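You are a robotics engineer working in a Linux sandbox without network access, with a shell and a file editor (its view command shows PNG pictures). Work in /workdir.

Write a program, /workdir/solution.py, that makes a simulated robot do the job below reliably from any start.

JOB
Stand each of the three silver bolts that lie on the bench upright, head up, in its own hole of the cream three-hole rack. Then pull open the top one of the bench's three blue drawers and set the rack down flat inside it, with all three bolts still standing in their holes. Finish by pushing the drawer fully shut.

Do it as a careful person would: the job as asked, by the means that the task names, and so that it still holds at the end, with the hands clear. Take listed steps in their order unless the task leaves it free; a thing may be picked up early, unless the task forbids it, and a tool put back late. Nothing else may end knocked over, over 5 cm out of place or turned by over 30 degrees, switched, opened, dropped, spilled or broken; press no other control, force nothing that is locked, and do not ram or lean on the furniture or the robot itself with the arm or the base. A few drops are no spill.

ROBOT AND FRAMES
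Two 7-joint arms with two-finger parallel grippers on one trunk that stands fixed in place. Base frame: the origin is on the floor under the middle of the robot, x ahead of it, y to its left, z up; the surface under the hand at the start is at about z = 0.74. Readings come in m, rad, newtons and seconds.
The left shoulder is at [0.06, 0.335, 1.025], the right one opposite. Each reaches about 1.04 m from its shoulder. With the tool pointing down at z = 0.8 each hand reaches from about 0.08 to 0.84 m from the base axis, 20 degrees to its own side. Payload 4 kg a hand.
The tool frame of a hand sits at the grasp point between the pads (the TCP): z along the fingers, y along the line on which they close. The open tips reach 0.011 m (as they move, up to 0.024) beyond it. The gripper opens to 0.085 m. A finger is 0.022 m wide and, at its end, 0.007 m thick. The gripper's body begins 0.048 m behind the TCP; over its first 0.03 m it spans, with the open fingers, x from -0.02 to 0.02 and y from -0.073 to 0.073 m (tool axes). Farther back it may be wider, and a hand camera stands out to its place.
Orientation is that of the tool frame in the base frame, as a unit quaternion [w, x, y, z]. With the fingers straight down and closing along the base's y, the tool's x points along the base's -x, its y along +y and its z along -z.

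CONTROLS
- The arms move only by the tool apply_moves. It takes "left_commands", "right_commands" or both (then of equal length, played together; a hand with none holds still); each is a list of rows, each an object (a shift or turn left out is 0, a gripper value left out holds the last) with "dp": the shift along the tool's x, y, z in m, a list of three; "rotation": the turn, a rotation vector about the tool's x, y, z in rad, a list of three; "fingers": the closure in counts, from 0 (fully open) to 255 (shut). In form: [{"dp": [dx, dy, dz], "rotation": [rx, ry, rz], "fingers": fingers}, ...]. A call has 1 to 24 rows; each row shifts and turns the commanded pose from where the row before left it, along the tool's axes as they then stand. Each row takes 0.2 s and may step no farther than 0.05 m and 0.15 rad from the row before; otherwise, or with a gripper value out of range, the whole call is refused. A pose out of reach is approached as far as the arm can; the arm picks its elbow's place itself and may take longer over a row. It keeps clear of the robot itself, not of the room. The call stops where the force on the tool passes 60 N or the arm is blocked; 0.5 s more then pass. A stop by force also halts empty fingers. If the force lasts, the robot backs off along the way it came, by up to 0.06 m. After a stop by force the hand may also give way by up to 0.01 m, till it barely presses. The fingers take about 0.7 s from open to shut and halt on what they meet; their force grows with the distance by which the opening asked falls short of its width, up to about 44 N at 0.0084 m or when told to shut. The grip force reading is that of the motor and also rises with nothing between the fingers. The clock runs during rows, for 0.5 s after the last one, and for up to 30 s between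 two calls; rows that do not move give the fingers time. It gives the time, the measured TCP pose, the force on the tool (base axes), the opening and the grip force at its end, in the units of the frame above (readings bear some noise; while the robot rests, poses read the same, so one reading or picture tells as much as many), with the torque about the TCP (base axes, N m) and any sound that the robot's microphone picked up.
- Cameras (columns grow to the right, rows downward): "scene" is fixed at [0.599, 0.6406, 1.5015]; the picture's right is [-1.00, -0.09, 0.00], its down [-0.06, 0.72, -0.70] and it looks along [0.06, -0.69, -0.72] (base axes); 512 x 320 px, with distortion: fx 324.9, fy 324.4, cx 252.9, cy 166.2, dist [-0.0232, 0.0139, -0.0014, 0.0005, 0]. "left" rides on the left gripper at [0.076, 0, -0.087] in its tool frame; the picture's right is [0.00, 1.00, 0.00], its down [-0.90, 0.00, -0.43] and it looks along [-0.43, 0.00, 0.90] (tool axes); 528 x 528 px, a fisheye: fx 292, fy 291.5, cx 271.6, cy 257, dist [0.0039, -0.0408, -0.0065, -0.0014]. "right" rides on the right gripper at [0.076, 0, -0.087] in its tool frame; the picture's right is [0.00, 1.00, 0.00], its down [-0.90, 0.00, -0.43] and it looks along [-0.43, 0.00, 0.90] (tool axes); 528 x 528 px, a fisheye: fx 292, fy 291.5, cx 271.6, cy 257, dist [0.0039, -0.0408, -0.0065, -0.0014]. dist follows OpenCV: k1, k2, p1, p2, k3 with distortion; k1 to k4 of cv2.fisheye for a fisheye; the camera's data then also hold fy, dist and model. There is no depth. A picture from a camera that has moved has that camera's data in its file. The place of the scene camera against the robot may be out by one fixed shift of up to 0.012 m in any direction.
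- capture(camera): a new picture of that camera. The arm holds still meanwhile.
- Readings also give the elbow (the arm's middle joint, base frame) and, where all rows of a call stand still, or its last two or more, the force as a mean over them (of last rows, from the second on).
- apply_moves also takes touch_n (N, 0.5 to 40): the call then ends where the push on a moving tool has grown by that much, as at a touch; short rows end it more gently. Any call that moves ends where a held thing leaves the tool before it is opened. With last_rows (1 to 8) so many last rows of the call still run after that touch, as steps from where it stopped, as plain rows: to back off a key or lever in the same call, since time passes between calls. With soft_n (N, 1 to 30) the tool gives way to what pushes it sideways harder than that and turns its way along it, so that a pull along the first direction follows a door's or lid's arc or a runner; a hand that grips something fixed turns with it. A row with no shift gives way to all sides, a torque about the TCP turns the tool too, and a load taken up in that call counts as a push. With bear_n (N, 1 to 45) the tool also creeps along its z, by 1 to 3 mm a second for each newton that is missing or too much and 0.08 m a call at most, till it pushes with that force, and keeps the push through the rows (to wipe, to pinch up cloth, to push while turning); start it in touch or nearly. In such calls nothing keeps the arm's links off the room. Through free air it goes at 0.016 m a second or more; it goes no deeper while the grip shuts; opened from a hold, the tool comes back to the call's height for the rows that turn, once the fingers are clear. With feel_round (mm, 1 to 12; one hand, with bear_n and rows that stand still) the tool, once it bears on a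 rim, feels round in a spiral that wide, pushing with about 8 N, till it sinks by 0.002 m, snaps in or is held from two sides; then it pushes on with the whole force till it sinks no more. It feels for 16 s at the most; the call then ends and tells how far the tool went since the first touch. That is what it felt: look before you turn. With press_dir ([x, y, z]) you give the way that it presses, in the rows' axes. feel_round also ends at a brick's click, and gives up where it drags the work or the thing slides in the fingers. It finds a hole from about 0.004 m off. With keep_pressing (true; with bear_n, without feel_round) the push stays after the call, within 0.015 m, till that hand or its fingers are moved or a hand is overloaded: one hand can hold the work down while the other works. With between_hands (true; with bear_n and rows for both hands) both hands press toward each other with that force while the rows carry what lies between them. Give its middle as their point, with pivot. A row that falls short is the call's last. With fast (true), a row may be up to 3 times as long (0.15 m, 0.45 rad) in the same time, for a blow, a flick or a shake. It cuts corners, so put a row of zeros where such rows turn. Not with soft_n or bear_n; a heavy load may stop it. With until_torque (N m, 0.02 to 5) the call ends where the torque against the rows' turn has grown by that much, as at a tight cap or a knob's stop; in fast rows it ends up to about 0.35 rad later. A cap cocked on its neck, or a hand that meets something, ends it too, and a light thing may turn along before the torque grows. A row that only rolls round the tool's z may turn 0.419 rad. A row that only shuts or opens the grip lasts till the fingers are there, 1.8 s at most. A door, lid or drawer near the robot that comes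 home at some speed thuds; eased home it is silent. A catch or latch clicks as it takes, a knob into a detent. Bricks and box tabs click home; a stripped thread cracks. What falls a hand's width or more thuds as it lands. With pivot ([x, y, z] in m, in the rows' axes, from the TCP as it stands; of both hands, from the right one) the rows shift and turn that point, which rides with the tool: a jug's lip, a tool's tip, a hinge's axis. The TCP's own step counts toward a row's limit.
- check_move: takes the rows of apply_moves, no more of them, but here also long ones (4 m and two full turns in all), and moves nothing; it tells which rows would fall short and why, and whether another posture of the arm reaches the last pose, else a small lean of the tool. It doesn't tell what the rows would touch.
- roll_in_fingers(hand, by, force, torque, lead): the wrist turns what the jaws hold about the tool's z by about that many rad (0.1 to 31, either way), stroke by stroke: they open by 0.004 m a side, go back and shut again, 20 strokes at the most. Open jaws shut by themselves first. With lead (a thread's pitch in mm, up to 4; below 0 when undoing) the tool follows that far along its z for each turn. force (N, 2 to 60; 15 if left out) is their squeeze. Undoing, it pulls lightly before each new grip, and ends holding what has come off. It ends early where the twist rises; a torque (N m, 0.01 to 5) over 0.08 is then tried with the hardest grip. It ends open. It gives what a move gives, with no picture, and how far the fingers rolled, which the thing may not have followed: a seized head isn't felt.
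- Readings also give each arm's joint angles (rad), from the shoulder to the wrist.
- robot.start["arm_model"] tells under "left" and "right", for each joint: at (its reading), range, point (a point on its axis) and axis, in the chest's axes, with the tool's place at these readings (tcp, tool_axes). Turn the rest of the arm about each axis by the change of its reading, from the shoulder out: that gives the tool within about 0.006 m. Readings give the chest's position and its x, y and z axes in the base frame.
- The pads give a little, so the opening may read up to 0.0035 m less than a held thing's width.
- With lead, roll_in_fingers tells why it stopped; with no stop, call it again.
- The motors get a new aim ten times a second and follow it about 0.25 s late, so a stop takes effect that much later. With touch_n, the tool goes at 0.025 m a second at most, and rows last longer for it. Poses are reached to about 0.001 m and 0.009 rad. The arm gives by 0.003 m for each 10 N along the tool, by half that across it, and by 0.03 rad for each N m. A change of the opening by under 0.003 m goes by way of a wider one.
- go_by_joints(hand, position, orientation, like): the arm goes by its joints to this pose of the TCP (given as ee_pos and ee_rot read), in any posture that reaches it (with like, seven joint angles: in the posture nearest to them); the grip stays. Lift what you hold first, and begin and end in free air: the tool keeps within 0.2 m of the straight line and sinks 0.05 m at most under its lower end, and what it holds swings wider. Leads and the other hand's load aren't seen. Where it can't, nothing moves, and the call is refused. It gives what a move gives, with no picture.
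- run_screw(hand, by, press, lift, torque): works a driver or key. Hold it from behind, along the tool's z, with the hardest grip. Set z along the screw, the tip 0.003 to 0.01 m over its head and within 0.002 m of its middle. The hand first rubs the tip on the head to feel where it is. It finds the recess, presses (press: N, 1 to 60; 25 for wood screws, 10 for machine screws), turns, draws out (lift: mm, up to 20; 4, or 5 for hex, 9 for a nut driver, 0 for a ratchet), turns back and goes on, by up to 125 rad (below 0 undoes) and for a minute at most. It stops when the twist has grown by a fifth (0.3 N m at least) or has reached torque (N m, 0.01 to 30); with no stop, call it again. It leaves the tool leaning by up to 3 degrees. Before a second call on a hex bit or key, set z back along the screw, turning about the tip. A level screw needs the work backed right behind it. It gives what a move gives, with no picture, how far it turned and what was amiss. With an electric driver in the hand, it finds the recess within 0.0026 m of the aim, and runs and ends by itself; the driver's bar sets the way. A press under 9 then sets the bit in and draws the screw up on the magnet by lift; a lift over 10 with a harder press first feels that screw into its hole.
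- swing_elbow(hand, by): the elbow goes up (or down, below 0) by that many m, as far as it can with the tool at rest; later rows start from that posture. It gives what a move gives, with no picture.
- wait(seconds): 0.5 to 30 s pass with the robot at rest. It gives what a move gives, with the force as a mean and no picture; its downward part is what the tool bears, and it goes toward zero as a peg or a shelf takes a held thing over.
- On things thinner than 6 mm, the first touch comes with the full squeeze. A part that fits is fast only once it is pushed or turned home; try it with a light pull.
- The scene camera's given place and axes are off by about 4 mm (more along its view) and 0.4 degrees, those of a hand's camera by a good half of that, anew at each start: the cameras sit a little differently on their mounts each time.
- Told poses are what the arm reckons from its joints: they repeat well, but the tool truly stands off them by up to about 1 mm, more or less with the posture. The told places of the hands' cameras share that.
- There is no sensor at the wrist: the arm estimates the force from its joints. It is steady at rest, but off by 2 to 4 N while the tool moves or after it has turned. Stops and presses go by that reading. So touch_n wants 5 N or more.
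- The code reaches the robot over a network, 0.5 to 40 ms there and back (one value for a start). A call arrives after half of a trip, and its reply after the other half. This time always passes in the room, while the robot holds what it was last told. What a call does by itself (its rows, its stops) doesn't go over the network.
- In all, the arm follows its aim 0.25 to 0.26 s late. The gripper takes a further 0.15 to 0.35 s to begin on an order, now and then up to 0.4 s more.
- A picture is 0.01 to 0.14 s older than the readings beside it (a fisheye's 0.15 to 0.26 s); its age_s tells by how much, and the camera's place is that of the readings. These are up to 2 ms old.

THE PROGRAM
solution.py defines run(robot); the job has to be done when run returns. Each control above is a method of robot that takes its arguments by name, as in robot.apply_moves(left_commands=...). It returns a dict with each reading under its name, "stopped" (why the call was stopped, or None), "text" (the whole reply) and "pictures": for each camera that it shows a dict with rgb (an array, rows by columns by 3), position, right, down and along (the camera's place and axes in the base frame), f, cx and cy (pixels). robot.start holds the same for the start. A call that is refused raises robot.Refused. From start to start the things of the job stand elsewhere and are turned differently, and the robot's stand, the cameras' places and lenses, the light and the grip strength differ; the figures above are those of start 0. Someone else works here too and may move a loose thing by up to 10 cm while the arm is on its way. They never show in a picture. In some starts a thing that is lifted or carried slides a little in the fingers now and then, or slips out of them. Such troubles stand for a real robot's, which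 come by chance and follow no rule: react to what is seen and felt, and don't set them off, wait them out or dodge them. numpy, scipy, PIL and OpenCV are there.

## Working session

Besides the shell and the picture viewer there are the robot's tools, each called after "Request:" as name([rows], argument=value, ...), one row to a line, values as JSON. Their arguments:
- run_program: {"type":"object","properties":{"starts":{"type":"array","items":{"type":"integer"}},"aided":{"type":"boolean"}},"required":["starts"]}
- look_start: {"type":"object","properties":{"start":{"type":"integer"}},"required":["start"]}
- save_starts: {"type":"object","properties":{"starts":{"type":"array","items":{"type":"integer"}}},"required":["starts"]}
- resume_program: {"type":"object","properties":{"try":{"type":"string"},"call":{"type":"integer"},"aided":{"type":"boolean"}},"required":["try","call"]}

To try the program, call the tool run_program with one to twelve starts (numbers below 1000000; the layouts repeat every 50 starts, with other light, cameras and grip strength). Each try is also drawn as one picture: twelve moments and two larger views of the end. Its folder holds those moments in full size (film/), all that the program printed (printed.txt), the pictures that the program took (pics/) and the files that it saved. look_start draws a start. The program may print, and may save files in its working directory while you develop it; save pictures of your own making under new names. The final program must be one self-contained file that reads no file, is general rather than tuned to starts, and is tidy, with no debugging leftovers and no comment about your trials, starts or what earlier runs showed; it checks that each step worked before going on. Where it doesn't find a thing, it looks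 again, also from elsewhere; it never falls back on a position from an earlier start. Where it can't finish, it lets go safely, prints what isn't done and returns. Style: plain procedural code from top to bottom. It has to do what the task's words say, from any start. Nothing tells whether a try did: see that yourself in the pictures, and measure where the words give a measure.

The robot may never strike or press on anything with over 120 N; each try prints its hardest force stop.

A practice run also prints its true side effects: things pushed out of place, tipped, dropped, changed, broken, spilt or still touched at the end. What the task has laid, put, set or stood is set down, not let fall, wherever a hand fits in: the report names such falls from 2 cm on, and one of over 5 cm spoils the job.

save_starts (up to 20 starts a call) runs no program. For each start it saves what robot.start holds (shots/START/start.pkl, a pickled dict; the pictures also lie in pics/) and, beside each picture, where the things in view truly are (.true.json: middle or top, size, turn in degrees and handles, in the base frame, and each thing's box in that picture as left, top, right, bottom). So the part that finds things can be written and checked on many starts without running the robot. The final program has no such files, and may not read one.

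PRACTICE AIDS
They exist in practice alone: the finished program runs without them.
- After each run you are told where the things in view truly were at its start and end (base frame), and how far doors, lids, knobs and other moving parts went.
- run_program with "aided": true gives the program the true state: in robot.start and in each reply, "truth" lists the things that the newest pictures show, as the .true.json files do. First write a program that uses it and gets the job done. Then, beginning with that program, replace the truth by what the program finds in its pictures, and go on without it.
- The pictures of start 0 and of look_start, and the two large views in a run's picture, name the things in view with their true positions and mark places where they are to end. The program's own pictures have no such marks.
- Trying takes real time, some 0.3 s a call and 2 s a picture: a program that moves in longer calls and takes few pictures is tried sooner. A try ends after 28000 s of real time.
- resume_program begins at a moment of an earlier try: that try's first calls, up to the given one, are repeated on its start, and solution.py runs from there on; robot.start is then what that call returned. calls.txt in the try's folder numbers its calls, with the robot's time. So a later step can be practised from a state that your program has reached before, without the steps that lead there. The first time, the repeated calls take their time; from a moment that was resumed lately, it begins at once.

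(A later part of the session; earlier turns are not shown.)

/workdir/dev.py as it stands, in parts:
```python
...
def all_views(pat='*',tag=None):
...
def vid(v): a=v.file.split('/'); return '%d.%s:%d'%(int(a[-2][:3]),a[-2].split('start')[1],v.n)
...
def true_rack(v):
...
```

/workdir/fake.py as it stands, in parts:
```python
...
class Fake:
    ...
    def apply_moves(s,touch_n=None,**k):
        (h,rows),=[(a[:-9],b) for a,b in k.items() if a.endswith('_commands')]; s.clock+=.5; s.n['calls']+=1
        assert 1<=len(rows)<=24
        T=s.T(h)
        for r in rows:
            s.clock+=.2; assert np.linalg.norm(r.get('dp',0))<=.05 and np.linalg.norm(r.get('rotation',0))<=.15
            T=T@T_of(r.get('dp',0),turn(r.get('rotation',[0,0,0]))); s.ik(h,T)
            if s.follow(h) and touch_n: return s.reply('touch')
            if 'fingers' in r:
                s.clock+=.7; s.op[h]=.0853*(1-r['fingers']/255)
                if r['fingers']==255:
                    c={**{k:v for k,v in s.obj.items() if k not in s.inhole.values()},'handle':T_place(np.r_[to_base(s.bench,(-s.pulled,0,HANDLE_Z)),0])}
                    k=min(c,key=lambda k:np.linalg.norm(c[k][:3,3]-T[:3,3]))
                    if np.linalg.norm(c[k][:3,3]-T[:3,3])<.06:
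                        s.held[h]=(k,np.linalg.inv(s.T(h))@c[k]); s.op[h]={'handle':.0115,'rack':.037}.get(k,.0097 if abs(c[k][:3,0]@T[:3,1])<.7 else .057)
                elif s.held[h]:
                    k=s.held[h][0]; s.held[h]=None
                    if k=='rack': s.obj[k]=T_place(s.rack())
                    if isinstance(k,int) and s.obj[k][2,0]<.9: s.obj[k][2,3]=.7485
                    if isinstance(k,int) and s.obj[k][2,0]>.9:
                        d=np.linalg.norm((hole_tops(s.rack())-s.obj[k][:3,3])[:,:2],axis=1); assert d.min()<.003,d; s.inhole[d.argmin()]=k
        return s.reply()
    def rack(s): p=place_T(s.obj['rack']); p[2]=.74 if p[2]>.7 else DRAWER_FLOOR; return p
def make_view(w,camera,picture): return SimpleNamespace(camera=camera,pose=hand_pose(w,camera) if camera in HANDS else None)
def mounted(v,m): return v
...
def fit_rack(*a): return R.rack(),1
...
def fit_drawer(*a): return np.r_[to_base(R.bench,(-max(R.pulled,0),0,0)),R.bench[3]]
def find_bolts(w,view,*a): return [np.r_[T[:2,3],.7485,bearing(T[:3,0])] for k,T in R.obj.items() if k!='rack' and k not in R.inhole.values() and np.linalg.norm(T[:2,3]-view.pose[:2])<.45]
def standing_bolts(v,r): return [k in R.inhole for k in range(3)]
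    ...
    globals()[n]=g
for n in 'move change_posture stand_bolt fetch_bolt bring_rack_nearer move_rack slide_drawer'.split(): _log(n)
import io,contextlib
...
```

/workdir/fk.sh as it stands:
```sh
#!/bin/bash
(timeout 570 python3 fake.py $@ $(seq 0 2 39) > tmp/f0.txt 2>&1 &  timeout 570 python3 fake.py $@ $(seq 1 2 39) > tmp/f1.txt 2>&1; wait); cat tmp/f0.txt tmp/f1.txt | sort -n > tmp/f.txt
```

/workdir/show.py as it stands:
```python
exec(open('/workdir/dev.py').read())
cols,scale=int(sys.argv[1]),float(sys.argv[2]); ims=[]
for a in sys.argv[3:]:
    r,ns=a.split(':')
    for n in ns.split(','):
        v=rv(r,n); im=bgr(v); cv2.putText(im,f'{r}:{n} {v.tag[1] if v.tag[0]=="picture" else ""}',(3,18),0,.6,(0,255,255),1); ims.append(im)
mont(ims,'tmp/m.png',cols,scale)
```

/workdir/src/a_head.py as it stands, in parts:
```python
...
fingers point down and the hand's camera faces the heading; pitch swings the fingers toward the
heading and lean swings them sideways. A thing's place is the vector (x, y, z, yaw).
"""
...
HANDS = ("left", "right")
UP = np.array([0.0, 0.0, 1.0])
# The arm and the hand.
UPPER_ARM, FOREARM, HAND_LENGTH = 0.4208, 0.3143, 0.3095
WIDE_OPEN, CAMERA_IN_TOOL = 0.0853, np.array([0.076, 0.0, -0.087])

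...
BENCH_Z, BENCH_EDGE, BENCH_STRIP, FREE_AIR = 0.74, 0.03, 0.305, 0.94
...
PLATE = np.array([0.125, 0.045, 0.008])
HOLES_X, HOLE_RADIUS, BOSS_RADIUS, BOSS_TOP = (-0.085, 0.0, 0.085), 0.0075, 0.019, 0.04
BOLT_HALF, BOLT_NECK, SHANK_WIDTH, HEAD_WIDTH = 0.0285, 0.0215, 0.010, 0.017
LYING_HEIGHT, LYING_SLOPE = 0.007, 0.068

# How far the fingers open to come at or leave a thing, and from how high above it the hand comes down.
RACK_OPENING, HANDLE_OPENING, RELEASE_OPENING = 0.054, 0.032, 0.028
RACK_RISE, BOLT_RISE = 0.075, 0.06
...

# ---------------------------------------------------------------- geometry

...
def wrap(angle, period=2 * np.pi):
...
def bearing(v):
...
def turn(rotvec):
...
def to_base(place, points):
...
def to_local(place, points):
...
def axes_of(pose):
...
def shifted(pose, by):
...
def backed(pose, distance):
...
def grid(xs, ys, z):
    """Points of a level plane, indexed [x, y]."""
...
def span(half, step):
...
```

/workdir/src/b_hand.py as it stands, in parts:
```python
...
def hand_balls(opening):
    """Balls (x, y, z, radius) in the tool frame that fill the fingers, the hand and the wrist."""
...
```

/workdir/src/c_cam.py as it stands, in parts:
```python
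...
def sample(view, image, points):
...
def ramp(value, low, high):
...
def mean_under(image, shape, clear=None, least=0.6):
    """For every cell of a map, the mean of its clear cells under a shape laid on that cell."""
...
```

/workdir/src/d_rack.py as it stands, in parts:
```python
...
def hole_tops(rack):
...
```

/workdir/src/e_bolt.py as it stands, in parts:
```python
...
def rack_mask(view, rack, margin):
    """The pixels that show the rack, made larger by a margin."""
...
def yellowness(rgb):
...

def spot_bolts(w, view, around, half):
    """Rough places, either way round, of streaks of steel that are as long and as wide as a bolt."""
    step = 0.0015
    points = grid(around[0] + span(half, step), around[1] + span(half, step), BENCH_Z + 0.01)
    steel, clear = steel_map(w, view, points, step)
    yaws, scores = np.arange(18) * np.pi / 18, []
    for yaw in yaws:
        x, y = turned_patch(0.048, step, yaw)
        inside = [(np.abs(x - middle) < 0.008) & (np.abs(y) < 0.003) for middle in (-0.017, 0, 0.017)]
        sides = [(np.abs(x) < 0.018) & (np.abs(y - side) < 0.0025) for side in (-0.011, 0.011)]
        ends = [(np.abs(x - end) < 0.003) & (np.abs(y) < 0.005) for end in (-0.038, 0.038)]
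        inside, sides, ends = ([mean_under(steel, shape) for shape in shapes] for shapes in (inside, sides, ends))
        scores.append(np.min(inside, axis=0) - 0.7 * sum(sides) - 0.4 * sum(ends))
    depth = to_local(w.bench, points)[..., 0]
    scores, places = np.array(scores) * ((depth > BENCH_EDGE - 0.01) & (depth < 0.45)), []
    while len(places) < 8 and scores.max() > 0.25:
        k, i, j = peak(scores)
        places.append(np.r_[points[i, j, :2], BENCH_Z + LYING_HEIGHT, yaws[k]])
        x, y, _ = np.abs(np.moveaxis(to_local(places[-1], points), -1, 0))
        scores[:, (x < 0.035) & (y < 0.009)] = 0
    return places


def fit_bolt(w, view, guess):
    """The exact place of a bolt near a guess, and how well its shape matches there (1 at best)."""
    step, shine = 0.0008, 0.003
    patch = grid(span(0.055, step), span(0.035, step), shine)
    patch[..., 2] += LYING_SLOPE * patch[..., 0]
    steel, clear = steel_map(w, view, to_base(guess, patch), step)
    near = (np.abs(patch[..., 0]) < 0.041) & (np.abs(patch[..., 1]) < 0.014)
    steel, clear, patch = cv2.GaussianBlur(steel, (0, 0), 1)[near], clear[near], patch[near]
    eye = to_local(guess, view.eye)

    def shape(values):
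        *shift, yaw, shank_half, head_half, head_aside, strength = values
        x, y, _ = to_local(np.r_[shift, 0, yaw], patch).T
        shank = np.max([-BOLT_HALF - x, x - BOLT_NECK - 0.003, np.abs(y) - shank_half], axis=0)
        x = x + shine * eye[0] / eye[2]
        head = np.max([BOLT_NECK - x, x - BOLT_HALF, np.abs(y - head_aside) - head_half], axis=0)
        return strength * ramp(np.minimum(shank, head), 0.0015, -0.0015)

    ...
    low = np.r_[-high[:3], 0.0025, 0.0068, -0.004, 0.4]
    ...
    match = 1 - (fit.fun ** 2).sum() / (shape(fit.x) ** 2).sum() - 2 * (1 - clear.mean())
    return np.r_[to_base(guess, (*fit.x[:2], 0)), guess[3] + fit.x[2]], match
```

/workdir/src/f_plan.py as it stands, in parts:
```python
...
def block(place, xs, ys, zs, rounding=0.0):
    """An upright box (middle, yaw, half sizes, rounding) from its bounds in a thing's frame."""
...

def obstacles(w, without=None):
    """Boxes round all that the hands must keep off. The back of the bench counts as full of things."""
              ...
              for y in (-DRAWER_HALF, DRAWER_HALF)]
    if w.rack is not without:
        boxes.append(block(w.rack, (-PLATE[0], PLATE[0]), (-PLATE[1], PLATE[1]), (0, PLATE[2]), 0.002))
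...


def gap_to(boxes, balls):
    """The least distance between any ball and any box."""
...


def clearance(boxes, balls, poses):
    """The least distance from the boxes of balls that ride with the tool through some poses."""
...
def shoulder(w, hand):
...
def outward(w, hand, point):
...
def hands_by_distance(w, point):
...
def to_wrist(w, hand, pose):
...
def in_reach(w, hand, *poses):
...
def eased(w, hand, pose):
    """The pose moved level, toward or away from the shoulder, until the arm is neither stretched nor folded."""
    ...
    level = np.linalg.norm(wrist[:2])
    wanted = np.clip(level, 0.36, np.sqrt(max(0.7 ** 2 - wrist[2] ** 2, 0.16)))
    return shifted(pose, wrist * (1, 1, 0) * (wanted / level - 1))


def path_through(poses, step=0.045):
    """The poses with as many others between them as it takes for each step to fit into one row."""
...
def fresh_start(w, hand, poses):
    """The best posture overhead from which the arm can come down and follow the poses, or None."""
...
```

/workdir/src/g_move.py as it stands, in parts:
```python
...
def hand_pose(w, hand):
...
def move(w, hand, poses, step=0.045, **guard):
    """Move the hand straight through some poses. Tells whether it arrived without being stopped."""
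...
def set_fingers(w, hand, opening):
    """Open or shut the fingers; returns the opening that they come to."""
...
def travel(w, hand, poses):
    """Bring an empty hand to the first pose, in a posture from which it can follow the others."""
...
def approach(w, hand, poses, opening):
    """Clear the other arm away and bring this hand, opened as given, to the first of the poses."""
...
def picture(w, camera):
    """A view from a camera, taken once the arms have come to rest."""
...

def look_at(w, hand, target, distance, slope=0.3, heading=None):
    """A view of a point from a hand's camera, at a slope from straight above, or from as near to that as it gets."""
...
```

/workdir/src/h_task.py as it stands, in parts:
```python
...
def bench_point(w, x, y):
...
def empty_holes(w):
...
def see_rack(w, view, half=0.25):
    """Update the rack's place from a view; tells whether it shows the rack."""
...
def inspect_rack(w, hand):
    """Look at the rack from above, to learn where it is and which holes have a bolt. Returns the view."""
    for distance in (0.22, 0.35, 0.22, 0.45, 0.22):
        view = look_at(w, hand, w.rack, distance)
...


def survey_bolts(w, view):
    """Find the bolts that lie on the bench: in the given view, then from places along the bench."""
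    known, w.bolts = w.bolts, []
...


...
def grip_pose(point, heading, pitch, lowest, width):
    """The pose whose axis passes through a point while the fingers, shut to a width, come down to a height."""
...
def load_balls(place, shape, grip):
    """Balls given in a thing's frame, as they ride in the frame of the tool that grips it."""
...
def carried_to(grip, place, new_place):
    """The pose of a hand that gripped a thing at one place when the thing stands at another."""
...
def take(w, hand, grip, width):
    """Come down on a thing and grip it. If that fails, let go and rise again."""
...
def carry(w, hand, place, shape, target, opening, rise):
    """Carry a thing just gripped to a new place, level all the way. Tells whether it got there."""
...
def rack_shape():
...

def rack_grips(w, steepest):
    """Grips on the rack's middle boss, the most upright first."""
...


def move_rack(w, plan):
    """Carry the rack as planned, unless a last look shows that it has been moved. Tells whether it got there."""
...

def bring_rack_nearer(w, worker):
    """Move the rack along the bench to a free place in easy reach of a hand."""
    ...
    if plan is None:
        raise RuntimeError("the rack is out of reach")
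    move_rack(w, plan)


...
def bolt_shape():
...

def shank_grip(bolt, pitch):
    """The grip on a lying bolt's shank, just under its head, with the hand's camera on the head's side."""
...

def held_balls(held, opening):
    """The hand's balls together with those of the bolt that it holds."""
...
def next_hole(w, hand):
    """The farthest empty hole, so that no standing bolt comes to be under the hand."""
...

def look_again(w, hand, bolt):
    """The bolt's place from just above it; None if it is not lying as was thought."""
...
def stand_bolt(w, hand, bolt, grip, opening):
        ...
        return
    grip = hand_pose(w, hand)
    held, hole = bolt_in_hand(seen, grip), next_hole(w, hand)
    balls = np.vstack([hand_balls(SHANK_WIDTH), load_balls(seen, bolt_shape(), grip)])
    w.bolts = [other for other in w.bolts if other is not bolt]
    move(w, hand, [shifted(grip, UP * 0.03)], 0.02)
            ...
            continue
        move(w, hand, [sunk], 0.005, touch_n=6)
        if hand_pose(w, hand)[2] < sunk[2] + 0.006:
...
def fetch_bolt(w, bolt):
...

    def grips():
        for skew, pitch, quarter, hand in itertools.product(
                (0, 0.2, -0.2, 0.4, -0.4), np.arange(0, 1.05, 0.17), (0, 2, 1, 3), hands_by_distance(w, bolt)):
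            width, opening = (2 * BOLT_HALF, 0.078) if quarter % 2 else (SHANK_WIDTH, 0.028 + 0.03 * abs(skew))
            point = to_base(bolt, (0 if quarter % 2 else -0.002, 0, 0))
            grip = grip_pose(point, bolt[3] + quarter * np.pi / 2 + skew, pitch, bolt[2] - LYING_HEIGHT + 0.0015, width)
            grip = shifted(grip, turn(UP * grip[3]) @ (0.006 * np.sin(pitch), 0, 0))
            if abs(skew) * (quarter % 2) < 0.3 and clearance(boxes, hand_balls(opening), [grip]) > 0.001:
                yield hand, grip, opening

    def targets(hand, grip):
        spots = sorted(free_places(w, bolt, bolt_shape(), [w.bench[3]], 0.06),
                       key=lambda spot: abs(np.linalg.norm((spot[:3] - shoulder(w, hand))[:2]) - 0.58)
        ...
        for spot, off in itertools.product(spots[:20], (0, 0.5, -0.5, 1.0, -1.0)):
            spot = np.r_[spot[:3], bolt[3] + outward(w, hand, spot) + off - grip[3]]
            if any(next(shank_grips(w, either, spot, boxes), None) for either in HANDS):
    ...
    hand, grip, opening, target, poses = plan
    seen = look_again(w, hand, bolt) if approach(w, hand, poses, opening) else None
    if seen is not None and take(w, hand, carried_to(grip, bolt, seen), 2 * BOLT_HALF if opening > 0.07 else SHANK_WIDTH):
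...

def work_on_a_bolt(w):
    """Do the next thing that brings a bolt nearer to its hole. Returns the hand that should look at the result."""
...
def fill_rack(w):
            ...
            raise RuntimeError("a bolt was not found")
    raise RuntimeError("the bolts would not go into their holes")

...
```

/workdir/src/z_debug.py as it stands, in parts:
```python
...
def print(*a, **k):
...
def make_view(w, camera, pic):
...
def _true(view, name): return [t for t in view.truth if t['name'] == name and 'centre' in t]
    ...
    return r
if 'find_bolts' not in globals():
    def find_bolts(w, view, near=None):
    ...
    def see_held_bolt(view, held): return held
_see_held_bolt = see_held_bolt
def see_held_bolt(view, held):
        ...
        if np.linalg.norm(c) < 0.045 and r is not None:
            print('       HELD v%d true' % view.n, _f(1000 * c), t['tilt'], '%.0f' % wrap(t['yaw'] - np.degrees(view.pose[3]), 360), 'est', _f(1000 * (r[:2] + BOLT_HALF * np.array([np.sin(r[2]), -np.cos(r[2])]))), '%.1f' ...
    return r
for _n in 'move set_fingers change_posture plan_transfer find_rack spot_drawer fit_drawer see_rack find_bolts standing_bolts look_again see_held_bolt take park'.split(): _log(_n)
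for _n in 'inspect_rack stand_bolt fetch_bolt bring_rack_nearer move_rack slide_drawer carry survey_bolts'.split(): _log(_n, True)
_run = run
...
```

View /workdir/tmp/m.png

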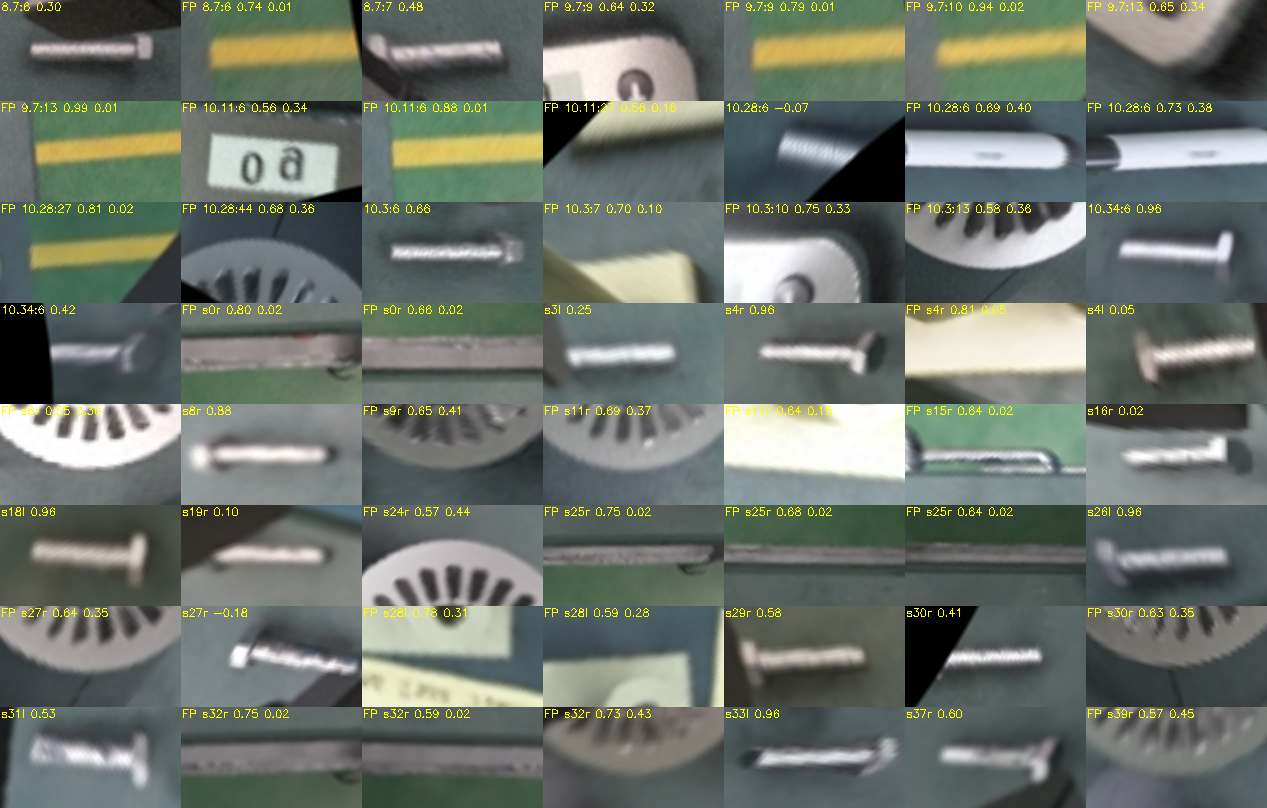

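```bash
cd /workdir && python3 - <<'E'
def edit(p,*pairs):
    s=open(p).read()
    for a,b in zip(pairs[::2],pairs[1::2]):
        if isinstance(a,tuple):
            i=s.index(a[0]); j=s.index(a[1],i) if a[1] else len(s); s=s[:i]+b+s[j:]
        else:
            assert s.count(a)>=1,(p,a); s=s.replace(a,b)
    open(p,'w').write(s)
import inspect
open('ed.py','w').write('''def edit(p,*pairs):
    p='/workdir/'+p; s=open(p).read()
    for a,b in zip(pairs[::2],pairs[1::2]):
        if isinstance(a,tuple):
            i=s.index(a[0]); j=s.index(a[1],i+1) if a[1] else len(s); s=s[:i]+b+s[j:]
        else:
            assert s.count(a)>=1,(p,a); s=s.replace(a,b)
    open(p,'w').write(s)
''')
edit('src/e_bolt.py',
'def spot_bolts','''def lying(w, point, yaw):
    """The place, with the slope of its axis, in which a bolt comes to rest on the bench or the rack's plate."""
    xs = np.linspace(-BOLT_HALF, BOLT_NECK, 11)
    on_rack = to_local(w.rack, to_base(np.r_[point[:3], yaw], np.outer(xs, (1, 0, 0))))
    zs = BENCH_Z + PLATE[2] * (np.abs(on_rack[:, :2]) < PLATE[:2] - 0.001).all(axis=1) + SHANK_WIDTH / 2
    zs[-1] += (HEAD_WIDTH - SHANK_WIDTH) / 2
    lines = [np.polyfit(xs[[i, j]], zs[[i, j]], 1) for i in range(7) for j in range(7, 11)]
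    slope, height = max(lines, key=lambda line: np.polyval(line, xs[6:8].mean()))
    return np.r_[point[:2], height, yaw, slope]


def spot_bolts''',
"(depth > BENCH_EDGE - 0.01)","(depth > BENCH_EDGE)",
"""        places.append(np.r_[points[i, j, :2], BENCH_Z + LYING_HEIGHT, yaws[k]])
""","""        places.append(np.r_[points[i, j], yaws[k]])
""",
"BENCH_Z + 0.01)\n    steel","BENCH_Z + 0.008)\n    steel",
"0.0008, 0.003","0.0008, 0.002",
"LYING_SLOPE * patch","guess[4] * patch",
"x = x + shine * eye[0]","x = x + 2 * shine * eye[0]",
"    return np.r_[to_base(guess, (*fit.x[:2], 0)), guess[3] + fit.x[2]], match\n",'''    return lying(w, to_base(guess, (*fit.x[:2], 0)), guess[3] + fit.x[2]), match


def find_bolts(w, view, around, half, least):
    """The lying bolts within a square about a point whose shape matches at least so well, best first."""
    found = []
    for spot in spot_bolts(w, view, around, half):
        ray = spot[:3] - view.eye
        point = spot[:3] + ray * (lying(w, spot, spot[3])[2] - spot[2]) / ray[2]
        bolt, match = max((fit_bolt(w, view, lying(w, point, spot[3] + flip)) for flip in (0, np.pi)),
                          key=lambda fit: fit[1])
        colour = sample(view, view.rgb, to_base(bolt, grid(span(0.02, 0.002), [0], 0.002))).mean(axis=(0, 1))
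        if match > least and yellowness(colour) < 0.3 and to_local(w.bench, bolt[:3])[0] > BENCH_EDGE:
            found.append((match, bolt))
    return [bolt for _, bolt in sorted(found, key=lambda entry: -entry[0])]


def standing_bolts(view, rack):
    """For each hole, whether a steel head stands over it and hides it; None if a hole is out of sight."""
    rgb, filled = cv2.GaussianBlur(view.rgb, (0, 0), 1.0), []
    plate = np.median(rgb[rack_mask(view, rack, -0.002) & (view.clear > 0)], axis=0)
    plain = ramp(yellowness(rgb) / yellowness(plate), 0.75, 0.45)
    patch = grid(span(0.02, 0.001), span(0.02, 0.001), 0)
    radius = np.linalg.norm(patch, axis=-1)
    for top in hole_tops(rack):
        heads = patch + top + UP * (PLATE[2] + 2 * BOLT_HALF - BOSS_TOP)
        if min(sample(view, view.clear, points)[radius < 0.012].mean() for points in (patch + top, heads)) < 0.9:
            return None
        head = mean_under(sample(view, plain, heads), radius < 0.007)[radius < 0.011].max()
        likeness = np.corrcoef(sample(view, rgb[..., 1], patch + top)[radius < 0.015],
                               ramp(radius, HOLE_RADIUS - 0.002, HOLE_RADIUS + 0.002)[radius < 0.015])[0, 1]
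        STAT.append((head, likeness, yellowness(plate)))
        filled.append(bool(head > 0.5 and likeness < 0.8))
    return filled
STAT = []


def see_held_bolt(view, held):
    return held
''')
edit('src/a_head.py',"\nLYING_HEIGHT, LYING_SLOPE = 0.007, 0.068","",
"A thing's place is the vector (x, y, z, yaw).","A thing's place is the vector (x, y, z, yaw); that of a\nlying bolt has the slope of its axis as a fifth entry.")
edit('src/f_plan.py',
('    if w.rack is not without:','def gap_to'),'''    boxes += [block(bolt, (-BOLT_NECK, BOLT_NECK), (0, 0), (-0.005, 0.01), 0.011)
              for bolt in w.bolts if bolt is not without]
    return np.array(boxes + ([] if w.rack is without else rack_blocks(w)))


''',
'def obstacles','''def rack_blocks(w):
    plate = block(w.rack, (-PLATE[0], PLATE[0]), (-PLATE[1], PLATE[1]), (0, PLATE[2]), 0.002)
    bosses = [block(w.rack, (x, x), (0, 0), (0, BOSS_TOP), BOSS_RADIUS + 0.002) for x in HOLES_X]
    bolts = [block(w.rack, (x, x), (0, 0), (0, PLATE[2] + 2 * BOLT_HALF + 0.003), 0.018)
             for x, filled in zip(HOLES_X, w.filled) if filled]
    return [plate] + bosses + bolts


def obstacles''')
edit('src/g_move.py',('def look_at',None),'''def look_at(w, hand, target, distance, slope=0.15, heading=None):
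    """A view of a point from a hand's camera, at a slope from straight above, or as near to that as it gets."""
    heading = outward(w, hand, target) if heading is None else heading
    for more in np.arange(0, 0.35, 0.05):
        pose = backed(np.r_[target[:3], heading, slope + more, 0], distance) + (0, 0, 0, 0, 0.17, 0)
        pose = shifted(pose, -axes_of(pose) @ w.mount[hand][:3])
        if np.linalg.norm(to_wrist(w, hand, pose)) < EASY_REACH:
            break
    approach(w, hand, [eased(w, hand, pose)], WIDE_OPEN)
    return picture(w, hand)
''')
edit('src/a_head.py',"UPPER_ARM, FOREARM, HAND_LENGTH = 0.4208, 0.3143, 0.3095\nWIDE_OPEN, CAMERA_IN_TOOL = 0.0853, np.array([0.076, 0.0, -0.087])","UPPER_ARM, FOREARM, HAND_LENGTH, EASY_REACH, WIDE_OPEN = 0.4208, 0.3143, 0.3095, 0.7, 0.0853")
edit('src/f_plan.py',"0.7 ** 2","EASY_REACH ** 2")
edit('src/h_task.py',
"for distance in (0.22, 0.35, 0.22, 0.45, 0.22):","for distance in (0.23, 0.35, 0.23, 0.45, 0.26):",
('def survey_bolts','# ------'),'''def survey_bolts(w, view, least):
    """Find the bolts that lie about: in the given view, where they last lay, then all along the bench."""
    stations = [bolt[:3] for bolt in w.bolts] + sorted(
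        (bench_point(w, 0.16, y) for y in span(0.75, 0.25)),
        key=lambda point: np.linalg.norm(point[:2]) + np.linalg.norm(point - w.rack[:3]))
    w.bolts = []
    while True:
        for bolt in find_bolts(w, view, view.eye, 0.33, least):
            if all(np.linalg.norm(bolt[:2] - other[:2]) > 0.012 for other in w.bolts + w.not_bolts):
                w.bolts.append(next((sure for sure in w.sure_bolts if np.linalg.norm(bolt[:2] - sure[:2]) < 0.012), bolt))
        stations = [point for point in stations
                    if min(np.linalg.norm(point - shoulder(w, hand)) for hand in HANDS) < 1.1
                    and all(np.linalg.norm(point - bolt[:3]) > 0.012 for bolt in w.bolts)]
        if len(w.bolts) >= len(empty_holes(w)) or not stations:
            return
        point = stations.pop(0)
        view = look_at(w, hands_by_distance(w, point)[0], point, 0.3)


''',
('def rack_grips','def move_rack'),'''def rack_grips(w, steepest, hole=1):
    """Grips on one of the rack's bosses, the most upright first."""
    boxes, boss = np.vstack([obstacles(w, w.rack), *rack_blocks(w)]), to_base(w.rack, (HOLES_X[hole], 0, 0.025))
    for pitch in np.arange(0.0, steepest, 0.13):
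        for off, hand in itertools.product((0, 0.35, -0.35, 0.7, -0.7, 1.1, -1.1), hands_by_distance(w, boss)):
            grip = grip_pose(boss, outward(w, hand, boss) + off, pitch, w.rack[2] + 0.011, 2 * BOSS_RADIUS)
            above = shifted(grip, UP * RACK_RISE)
            if (in_reach(w, hand, grip, above)
                    and clearance(boxes, hand_balls(RACK_OPENING), path_through([above, grip], 0.02)) > 0.002):
                yield hand, grip, RACK_OPENING


''',
'def bring_rack_nearer','''def drag_rack(w):
    """Take a rack that is too far off to be lifted by whichever boss is in reach, and slide it nearer."""
    boxes = obstacles(w, w.rack)
    boxes = boxes[boxes[:, 2] > BENCH_Z]
    grips = [grip for hole in (1, 0, 2) for grip in itertools.islice(rack_grips(w, 1.35, hole), 8)]
    for length, off, (hand, grip, opening) in itertools.product(
            (0.1, 0.06, 0.03), sorted(span(1.2, 0.3), key=abs), grips):
        shift = turn(UP * (outward(w, hand, grip) + off)) @ (-length, 0, 0)
        poses = [shifted(grip, UP * RACK_RISE), grip, shifted(grip, shift)]
        load = load_balls(w.rack, rack_shape(), grip)
        if (to_local(w.bench, w.rack[:3] + shift)[0] > BENCH_EDGE + 0.06
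                and clearance(boxes, load, path_through(poses[1:], 0.01)) >= min(clearance(boxes, load, [grip]), 0.005)
                and clearance(boxes, hand_balls(opening), poses) > 0.002 and fresh_start(w, hand, poses) is not None):
            if grip_rack(w, hand, poses, opening):
                move(w, hand, [shifted(hand_pose(w, hand), shift + 0.001 * UP)], 0.01)
                set_fingers(w, hand, opening)
                move(w, hand, [shifted(hand_pose(w, hand), UP * RACK_RISE)], 0.03)
                w.rack = shifted(w.rack, shift)
            return
    raise RuntimeError("the rack is out of reach")


def bring_rack_nearer''',
('def move_rack','def drag_rack'),'''def grip_rack(w, hand, poses, opening):
    """Grip the rack at the second of the poses, unless a last look from the first shows that it has been moved."""
    planned = w.rack
    return (approach(w, hand, poses, opening) and see_rack(w, picture(w, hand))
            and np.linalg.norm(w.rack[:2] - planned[:2]) < 0.012 and abs(w.rack[3] - planned[3]) < 0.1
            and take(w, hand, carried_to(poses[1], planned, w.rack), 2 * BOSS_RADIUS))


def move_rack(w, plan):
    hand, _, opening, target, poses = plan
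    if grip_rack(w, hand, poses, opening) and carry(w, hand, w.rack, rack_shape(), target, opening, RACK_RISE):
        w.rack = target


''',
'''        raise RuntimeError("the rack is out of reach")
    move_rack(w, plan)
''','''        drag_rack(w)
    else:
        move_rack(w, plan)
''',
('def shank_grip(','def held_balls'),'''def bolt_grip(bolt, x, heading, pitch, width=SHANK_WIDTH):
    """The grip on a lying bolt at a point of its axis, with the finger tips just off the ground."""
    point = to_base(bolt, (x, 0, x * bolt[4]))
    return grip_pose(point, heading, pitch, point[2] - 0.0052 - 0.07 * x, width)


def shank_grips(w, hand, bolt, boxes):
    """Grips under a bolt's head, with the camera on the head's side, that are in reach and have room."""
    for opening, pitch in itertools.product((0.032, 0.02), (-0.19, -0.1, -0.29, -0.39)):
        grip = bolt_grip(bolt, 0.005, bolt[3], pitch)
        if (abs(bolt[4] - 0.07) < 0.02 and in_reach(w, hand, grip, shifted(grip, UP * BOLT_RISE))
                and clearance(boxes, hand_balls(opening), [grip]) > 0.001):
            yield grip, opening


def bolt_in_hand(bolt, grip):
    """A lying bolt as (x, z, pitch) in the gripping hand: its tip, and the pitch that stands it upright."""
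    tip = (to_base(bolt, (-BOLT_HALF, 0, -BOLT_HALF * bolt[4])) - grip[:3]) @ axes_of(grip)
    return np.array([tip[0], tip[2], np.pi / 2 + grip[4] - bolt[4]])


''',
('def look_again','    grip = hand_pose(w, hand)\n    held'),'''def grip_bolt(w, hand, bolt, poses, opening, width):
    """Grip a bolt at the second of the poses, if a close look shows it lying as was thought."""
    grip, planned = poses[1], bolt.copy()
    look = np.r_[bolt[:2], BENCH_Z + 0.11, grip[3], np.clip(grip[4], 0, 0.5), 0]
    look = eased(w, hand, shifted(look, turn(UP * grip[3]) @ (-0.06, 0, 0)))
    if not (approach(w, hand, [look, *poses], opening) or travel(w, hand, [look])):
        return False
    seen = find_bolts(w, picture(w, hand), bolt, 0.06, 0.7)
    seen = [other for other in seen if np.linalg.norm(other[:2] - bolt[:2]) < 0.015]
    if not seen:
        w.not_bolts.append(planned)
        return False
    bolt[:] = min(seen, key=lambda other: np.linalg.norm(other[:2] - bolt[:2]))
    grip = carried_to(grip, planned, bolt)
    if abs(wrap(bolt[3] - planned[3])) > 0.2 or clearance(obstacles(w, bolt), hand_balls(opening), [grip]) < 0:
        w.sure_bolts.insert(0, bolt)
        return False
    w.sure_bolts = []
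    return travel(w, hand, [shifted(grip, UP * BOLT_RISE), grip, *poses[2:]]) and take(w, hand, grip, width)


def stand_bolt(w, hand, bolt, grip, opening):
    """Pick a bolt up by its shank, turn it upright and stand it in the next hole."""
    if not grip_bolt(w, hand, bolt, [shifted(grip, UP * BOLT_RISE), grip], opening, SHANK_WIDTH):
        return
''',
"""    held, hole = bolt_in_hand(seen, grip), next_hole(w, hand)
    balls = np.vstack([hand_balls(SHANK_WIDTH), load_balls(seen, bolt_shape(), grip)])
""","""    held, hole = bolt_in_hand(bolt, grip), next_hole(w, hand)
    balls = held_balls(held, SHANK_WIDTH)
""",
"move(w, hand, [sunk], 0.005, touch_n=6)","move(w, hand, [sunk], 0.002, touch_n=6)",
('    def grips():','    def targets'),'''    def grips():
        for x, skew, pitch, quarter, hand in itertools.product(
                (0, 0.007, -0.01, -0.02), (0, 0.2, -0.2, 0.4, -0.4), np.arange(0, 1.05, 0.17), (0, 2, 1, 3),
                hands_by_distance(w, bolt)):
            width, opening = (2 * BOLT_HALF, 0.078) if quarter % 2 else (SHANK_WIDTH, 0.024 + 0.03 * abs(skew))
            grip = bolt_grip(bolt, x, bolt[3] + quarter * np.pi / 2 + skew, pitch, width)
            grip = shifted(grip, turn(UP * grip[3]) @ (0.006 * np.sin(pitch), 0, 0))
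            if (not (quarter % 2 and (x or abs(skew) > 0.3)) and in_reach(w, hand, grip)
                    and clearance(boxes, hand_balls(opening), [grip]) > 0.001):
                yield hand, grip, opening

''',
"            spot = np.r_[spot[:3], bolt[3] + outward(w, hand, spot) + off - grip[3]]","            spot = lying(w, spot, bolt[3] + outward(w, hand, spot) + off - grip[3])",
('    seen = look_again(w, hand, bolt) if approach','def work_on_a_bolt'),'''    if (grip_bolt(w, hand, bolt, poses, opening, 2 * BOLT_HALF if opening > 2 * BOLT_HALF else SHANK_WIDTH)
            and carry(w, hand, bolt, bolt_shape(), target, opening, BOLT_RISE)):
        bolt[:] = target
    return True


''',
('        survey_bolts(w, view)\n','    raise RuntimeError("the bolts would'),'''        survey_bolts(w, view, 0.83)
        if not w.bolts:
            w.not_bolts = w.not_bolts[1:]
            survey_bolts(w, view, 0.5)
        if not w.bolts:
            raise RuntimeError("a bolt was not found")
        hand = work_on_a_bolt(w)
''')
edit('src/z_debug.py',("if 'find_bolts' not in","_see_held_bolt ="),'''_find_bolts = find_bolts
def find_bolts(w, view, around, half, least):
    r = _find_bolts(w, view, around, half, least)
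    T = [np.r_[t['centre'], np.radians(t['yaw'] + 181.1)] for t in _true(view, 'bolt')]
    for b in r if T else []:
        t = min(T, key=lambda t: np.linalg.norm(t[:3] - b[:3])); d = 1000 * to_local(t, b[:3]); a = np.degrees(wrap(b[3] - t[3]))
        if half < 0.1 or abs(d).max() > 6 or abs(a) > 8: print('       BOLTERR v%d' % view.n, np.round(d, 1), '%.1f' % a, 'close' * (half < 0.1))
    return r
_standing_bolts = standing_bolts
def standing_bolts(view, rack):
    r = _standing_bolts(view, rack)
    t = [any(t['tilt'] > 70 and np.linalg.norm(t['centre'] - h) < 0.012 for t in _true(view, 'bolt')) for h in hole_tops(rack)]
    if view.truth and r != t: print('       STANDERR v%d' % view.n, r, t)
    return r
''',"look_again ","","'inspect_rack stand_bolt","'inspect_rack drag_rack stand_bolt",
"t['tilt'], '%.0f' % wrap(t['yaw'] - np.degrees(view.pose[3]), 360),","'%.0f' % (90 - 4 - (t['tilt'] if abs(wrap(t['yaw'] - np.degrees(view.pose[3]), 360)) > 90 else 180 - t['tilt'])),")
edit('fake.py',"def make_view(w,camera,picture): return","def make_view(w,camera,picture): w.mount[camera]=np.r_[.076,0,-.087,0,0,0]; return","np.r_[T[:2,3],.7485,bearing(T[:3,0])] for","lying(w,T[:3,3],bearing(T[:3,0])) for",".7485",".747","assert d.min()<.003","assert d.min()<.004")
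E
cat > tmp/t8.py <<'E'
exec(open('/workdir/dev.py').read())
S={True:[],False:[]}
for v in all_views('*','inspect_rack'):
    t=true_rack(v)
    if t is None or v.camera=='scene': continue
    f=fit_rack(v,t)
    T=[any(b['name']=='bolt' and b['tilt']>70 and np.linalg.norm(b['centre']-h)<.012 for b in v.truth) for h in hole_tops(t)]
    STAT.clear(); r=f and standing_bolts(v,f[0])
    if r!=T: print(vid(v),r,T,np.round(STAT,2).tolist())
    for s,k in zip(STAT,T): S[k].append(s)
for k in S: print(k,len(S[k]),np.percentile(S[k],[0,5,50,95,100],axis=0).T.round(2).tolist())
E
python3 tmp/t8.py; ./fk.sh; grep -c OK tmp/f.txt; grep -v OK tmp/f.txt; ./build.sh
```

```text
9.7:6 None [False, False, False] [[0.62, 0.99, 0.17], [0.0, 0.96, 0.17]]
9.7:9 [False, False, False] [True, False, False] [[1.0, 0.82, 0.16], [0.0, 0.98, 0.16], [0.0, 0.99, 0.16]]
9.7:12 [False, True, False] [True, True, False] [[1.0, 0.82, 0.16], [1.0, 0.36, 0.16], [0.0, 0.99, 0.16]]
9.7:15 [False, True, True] [True, True, True] [[1.0, 0.81, 0.16], [1.0, 0.33, 0.16], [1.0, 0.42, 0.16]]
9.7:17 [False, True, True] [True, True, True] [[1.0, 0.83, 0.16], [1.0, 0.23, 0.16], [1.0, 0.15, 0.16]]
10.11:26 [False, False, False] [False, False, True] [[0.0, 0.99, 0.11], [0.16, 0.98, 0.11], [1.0, 0.83, 0.11]]
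10.11:33 [False, False, False] [False, False, True] [[0.0, 0.99, 0.11], [0.14, 0.98, 0.11], [1.0, 0.86, 0.11]]
10.11:40 [False, False, False] [False, False, True] [[0.0, 0.99, 0.11], [0.12, 0.99, 0.11], [1.0, 0.89, 0.11]]
10.11:43 [False, True, False] [False, True, True] [[0.0, 0.99, 0.11], [1.0, 0.44, 0.11], [1.0, 0.89, 0.11]]
10.28:6 None [False, False, False] []
10.28:13 None [False, False, False] []
10.28:20 None [False, False, False] []
10.28:26 None [False, False, True] []
10.28:28 None [False, False, True] []
10.28:35 None [False, False, True] []
10.28:37 None [False, False, True] []
10.28:45 None [False, False, True] []
10.3:9 [False, False, False] [True, False, False] [[1.0, 0.82, 0.14], [0.0, 0.98, 0.14], [0.0, 0.98, 0.14]]
10.3:12 [False, True, False] [True, True, False] [[1.0, 0.83, 0.14], [1.0, 0.4, 0.14], [0.03, 0.99, 0.14]]
10.3:15 [False, True, True] [True, True, True] [[1.0, 0.84, 0.14], [1.0, 0.35, 0.14], [1.0, 0.59, 0.14]]
10.3:17 None [True, True, True] []
10.34:6 [False, True, True] [False, False, False] [[1.0, 0.82, 0.14], [1.0, 0.79, 0.14], [1.0, 0.76, 0.14]]
True 20 [[1.0, 1.0, 1.0, 1.0, 1.0], [0.15, 0.23, 0.81, 0.89, 0.89], [0.11, 0.11, 0.14, 0.16, 0.16]]
False 36 [[0.0, 0.0, 0.0, 1.0, 1.0], [0.76, 0.81, 0.98, 0.99, 0.99], [0.11, 0.11, 0.14, 0.17, 0.17]]
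0
0 BAD t21 cpu0 hi0.00  
0 EXC AttributeError("'types.SimpleNamespace' object has no attribute 'eye'") [('run', 611), ('fill_rack', 473), ('survey_bolts', 78)]
1 BAD t17 cpu0 hi0.00  
1 EXC AttributeError("'types.SimpleNamespace' object has no attribute 'eye'") [('run', 611), ('fill_rack', 473), ('survey_bolts', 78)]
2 BAD t20 cpu0 hi0.00  
2 EXC AttributeError("'types.SimpleNamespace' object has no attribute 'eye'") [('run', 611), ('fill_rack', 473), ('survey_bolts', 78)]
3 BAD t14 cpu0 hi0.00  
3 EXC AttributeError("'types.SimpleNamespace' object has no attribute 'eye'") [('run', 611), ('fill_rack', 473), ('survey_bolts', 78)]
4 BAD t21 cpu0 hi0.00 gbj=1 
4 EXC AttributeError("'types.SimpleNamespace' object has no attribute 'eye'") [('run', 611), ('fill_rack', 473), ('survey_bolts', 78)]
5 BAD t21 cpu0 hi0.00  
5 EXC AttributeError("'types.SimpleNamespace' object has no attribute 'eye'") [('run', 611), ('fill_rack', 473), ('survey_bolts', 78)]
6 BAD t18 cpu0 hi0.00  
6 EXC AttributeError("'types.SimpleNamespace' object has no attribute 'eye'") [('run', 611), ('fill_rack', 473), ('survey_bolts', 78)]
7 BAD t21 cpu0 hi0.00  
7 EXC AttributeError("'types.SimpleNamespace' object has no attribute 'eye'") [('run', 611), ('fill_rack', 473), ('survey_bolts', 78)]
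8 BAD t15 cpu0 hi0.00  
8 EXC AttributeError("'types.SimpleNamespace' object has no attribute 'eye'") [('run', 611), ('fill_rack', 473), ('survey_bolts', 78)]
9 BAD t15 cpu0 hi0.00  
9 EXC AttributeError("'types.SimpleNamespace' object has no attribute 'eye'") [('run', 611), ('fill_rack', 473), ('survey_bolts', 78)]
10 BAD t15 cpu0 hi0.00  
10 EXC AttributeError("'types.SimpleNamespace' object has no attribute 'eye'") [('run', 611), ('fill_rack', 473), ('survey_bolts', 78)]
11 BAD t14 cpu0 hi0.00  
11 EXC AttributeError("'types.SimpleNamespace' object has no attribute 'eye'") [('run', 611), ('fill_rack', 473), ('survey_bolts', 78)]
12 BAD t15 cpu0 hi0.00  
12 EXC AttributeError("'types.SimpleNamespace' object has no attribute 'eye'") [('run', 611), ('fill_rack', 473), ('survey_bolts', 78)]
13 BAD t21 cpu0 hi0.00  
13 EXC AttributeError("'types.SimpleNamespace' object has no attribute 'eye'") [('run', 611), ('fill_rack', 473), ('survey_bolts', 78)]
14 BAD t21 cpu0 hi0.00  
14 EXC AttributeError("'types.SimpleNamespace' object has no attribute 'eye'") [('run', 611), ('fill_rack', 473), ('survey_bolts', 78)]
15 BAD t17 cpu0 hi0.00  
15 EXC AttributeError("'types.SimpleNamespace' object has no attribute 'eye'") [('run', 611), ('fill_rack', 473), ('survey_bolts', 78)]
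16 BAD t21 cpu0 hi0.00  
16 EXC AttributeError("'types.SimpleNamespace' object has no attribute 'eye'") [('run', 611), ('fill_rack', 473), ('survey_bolts', 78)]
17 BAD t20 cpu0 hi0.00  
17 EXC AttributeError("'types.SimpleNamespace' object has no attribute 'eye'") [('run', 611), ('fill_rack', 473), ('survey_bolts', 78)]
18 BAD t18 cpu0 hi0.00  
18 EXC AttributeError("'types.SimpleNamespace' object has no attribute 'eye'") [('run', 611), ('fill_rack', 473), ('survey_bolts', 78)]
19 BAD t21 cpu0 hi0.00  
19 EXC AttributeError("'types.SimpleNamespace' object has no attribute 'eye'") [('run', 611), ('fill_rack', 473), ('survey_bolts', 78)]
20 BAD t21 cpu0 hi0.00  
20 EXC AttributeError("'types.SimpleNamespace' object has no attribute 'eye'") [('run', 611), ('fill_rack', 473), ('survey_bolts', 78)]
21 BAD t18 cpu0 hi0.00  
21 EXC AttributeError("'types.SimpleNamespace' object has no attribute 'eye'") [('run', 611), ('fill_rack', 473), ('survey_bolts', 78)]
22 BAD t15 cpu0 hi0.00  
22 EXC AttributeError("'types.SimpleNamespace' object has no attribute 'eye'") [('run', 611), ('fill_rack', 473), ('survey_bolts', 78)]
23 BAD t18 cpu0 hi0.00  
23 EXC AttributeError("'types.SimpleNamespace' object has no attribute 'eye'") [('run', 611), ('fill_rack', 473), ('survey_bolts', 78)]
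24 BAD t14 cpu0 hi0.00  
24 EXC AttributeError("'types.SimpleNamespace' object has no attribute 'eye'") [('run', 611), ('fill_rack', 473), ('survey_bolts', 78)]
25 BAD t18 cpu0 hi0.00  
25 EXC AttributeError("'types.SimpleNamespace' object has no attribute 'eye'") [('run', 611), ('fill_rack', 473), ('survey_bolts', 78)]
26 BAD t20 cpu0 hi0.00  
26 EXC AttributeError("'types.SimpleNamespace' object has no attribute 'eye'") [('run', 611), ('fill_rack', 473), ('survey_bolts', 78)]
27 BAD t16 cpu0 hi0.00  
27 EXC AttributeError("'types.SimpleNamespace' object has no attribute 'eye'") [('run', 611), ('fill_rack', 473), ('survey_bolts', 78)]
28 BAD t15 cpu0 hi0.00  
28 EXC AttributeError("'types.SimpleNamespace' object has no attribute 'eye'") [('run', 611), ('fill_rack', 473), ('survey_bolts', 78)]
29 BAD t21 cpu0 hi0.00  
29 EXC AttributeError("'types.SimpleNamespace' object has no attribute 'eye'") [('run', 611), ('fill_rack', 473), ('survey_bolts', 78)]
30 BAD t14 cpu0 hi0.00  
30 EXC AttributeError("'types.SimpleNamespace' object has no attribute 'eye'") [('run', 611), ('fill_rack', 473), ('survey_bolts', 78)]
31 BAD t15 cpu0 hi0.00  
31 EXC AttributeError("'types.SimpleNamespace' object has no attribute 'eye'") [('run', 611), ('fill_rack', 473), ('survey_bolts', 78)]
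32 BAD t21 cpu0 hi0.00  
32 EXC AttributeError("'types.SimpleNamespace' object has no attribute 'eye'") [('run', 611), ('fill_rack', 473), ('survey_bolts', 78)]
33 BAD t14 cpu0 hi0.00  
33 EXC AttributeError("'types.SimpleNamespace' object has no attribute 'eye'") [('run', 611), ('fill_rack', 473), ('survey_bolts', 78)]
34 BAD t14 cpu0 hi0.00  
34 EXC AttributeError("'types.SimpleNamespace' object has no attribute 'eye'") [('run', 611), ('fill_rack', 473), ('survey_bolts', 78)]
35 BAD t21 cpu0 hi0.00  
35 EXC AttributeError("'types.SimpleNamespace' object has no attribute 'eye'") [('run', 611), ('fill_rack', 473), ('survey_bolts', 78)]
36 BAD t20 cpu0 hi0.00  
36 EXC AttributeError("'types.SimpleNamespace' object has no attribute 'eye'") [('run', 611), ('fill_rack', 473), ('survey_bolts', 78)]
37 BAD t21 cpu0 hi0.00  
37 EXC AttributeError("'types.SimpleNamespace' object has no attribute 'eye'") [('run', 611), ('fill_rack', 473), ('survey_bolts', 78)]
38 BAD t21 cpu0 hi0.00  
38 EXC AttributeError("'types.SimpleNamespace' object has no attribute 'eye'") [('run', 611), ('fill_rack', 473), ('survey_bolts', 78)]
39 BAD t21 cpu0 hi0.00  
39 EXC AttributeError("'types.SimpleNamespace' object has no attribute 'eye'") [('run', 611), ('fill_rack', 473), ('survey_bolts', 78)]
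1570 solution.py
```

```bash
cd /workdir && python3 - <<'E'
from ed import edit
edit('fake.py',"SimpleNamespace(camera=camera,","SimpleNamespace(eye=None,camera=camera,")
edit('src/g_move.py',"(0, 0, 0, 0, 0.17, 0)","(0, 0, 0, 0, 0.1, 0)")
edit('src/h_task.py',"(0.23, 0.35, 0.23, 0.45, 0.26)","(0.25, 0.35, 0.25, 0.45, 0.28)")
edit('src/e_bolt.py',"STAT.append((head, likeness, yellowness(plate)))","hidden = sample(view, plain, patch + top)[(radius > 0.009) & (radius < 0.016)].mean()\n        STAT.append((head, likeness, hidden))","likeness < 0.8","likeness < 0.93")
E
echo 'echo OK $(grep -c OK tmp/f.txt) bring $(grep -c bring tmp/f.txt) fetch $(grep -c fetch tmp/f.txt) off $(grep -c offbench tmp/f.txt) gbjH $(grep -c gbjH tmp/f.txt) short $(grep -c SHORT tmp/f.txt) drag $(grep -c drag tmp/f.txt); grep -v OK tmp/f.txt | head -8' >> fk.sh; sed -i "s/'move change_posture/'drag_rack move change_posture/" fake.py
python3 tmp/t8.py | tail -3; ./fk.sh; python3 show.py 3 .8 10.34:6 10.11:43 10.3:17
```

```text
10.34:6 [True, True, True] [False, False, False] [[1.0, 0.82, 0.01], [1.0, 0.79, 0.02], [1.0, 0.76, 0.29]]
True 20 [[1.0, 1.0, 1.0, 1.0, 1.0], [0.15, 0.23, 0.81, 0.89, 0.89], [0.12, 0.14, 0.29, 0.53, 0.54]]
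False 36 [[0.0, 0.0, 0.0, 1.0, 1.0], [0.76, 0.81, 0.98, 0.99, 0.99], [0.0, 0.0, 0.0, 0.92, 0.98]]
OK 40 bring 9 fetch 10 off 7 gbjH 0 short 0 drag 0
```

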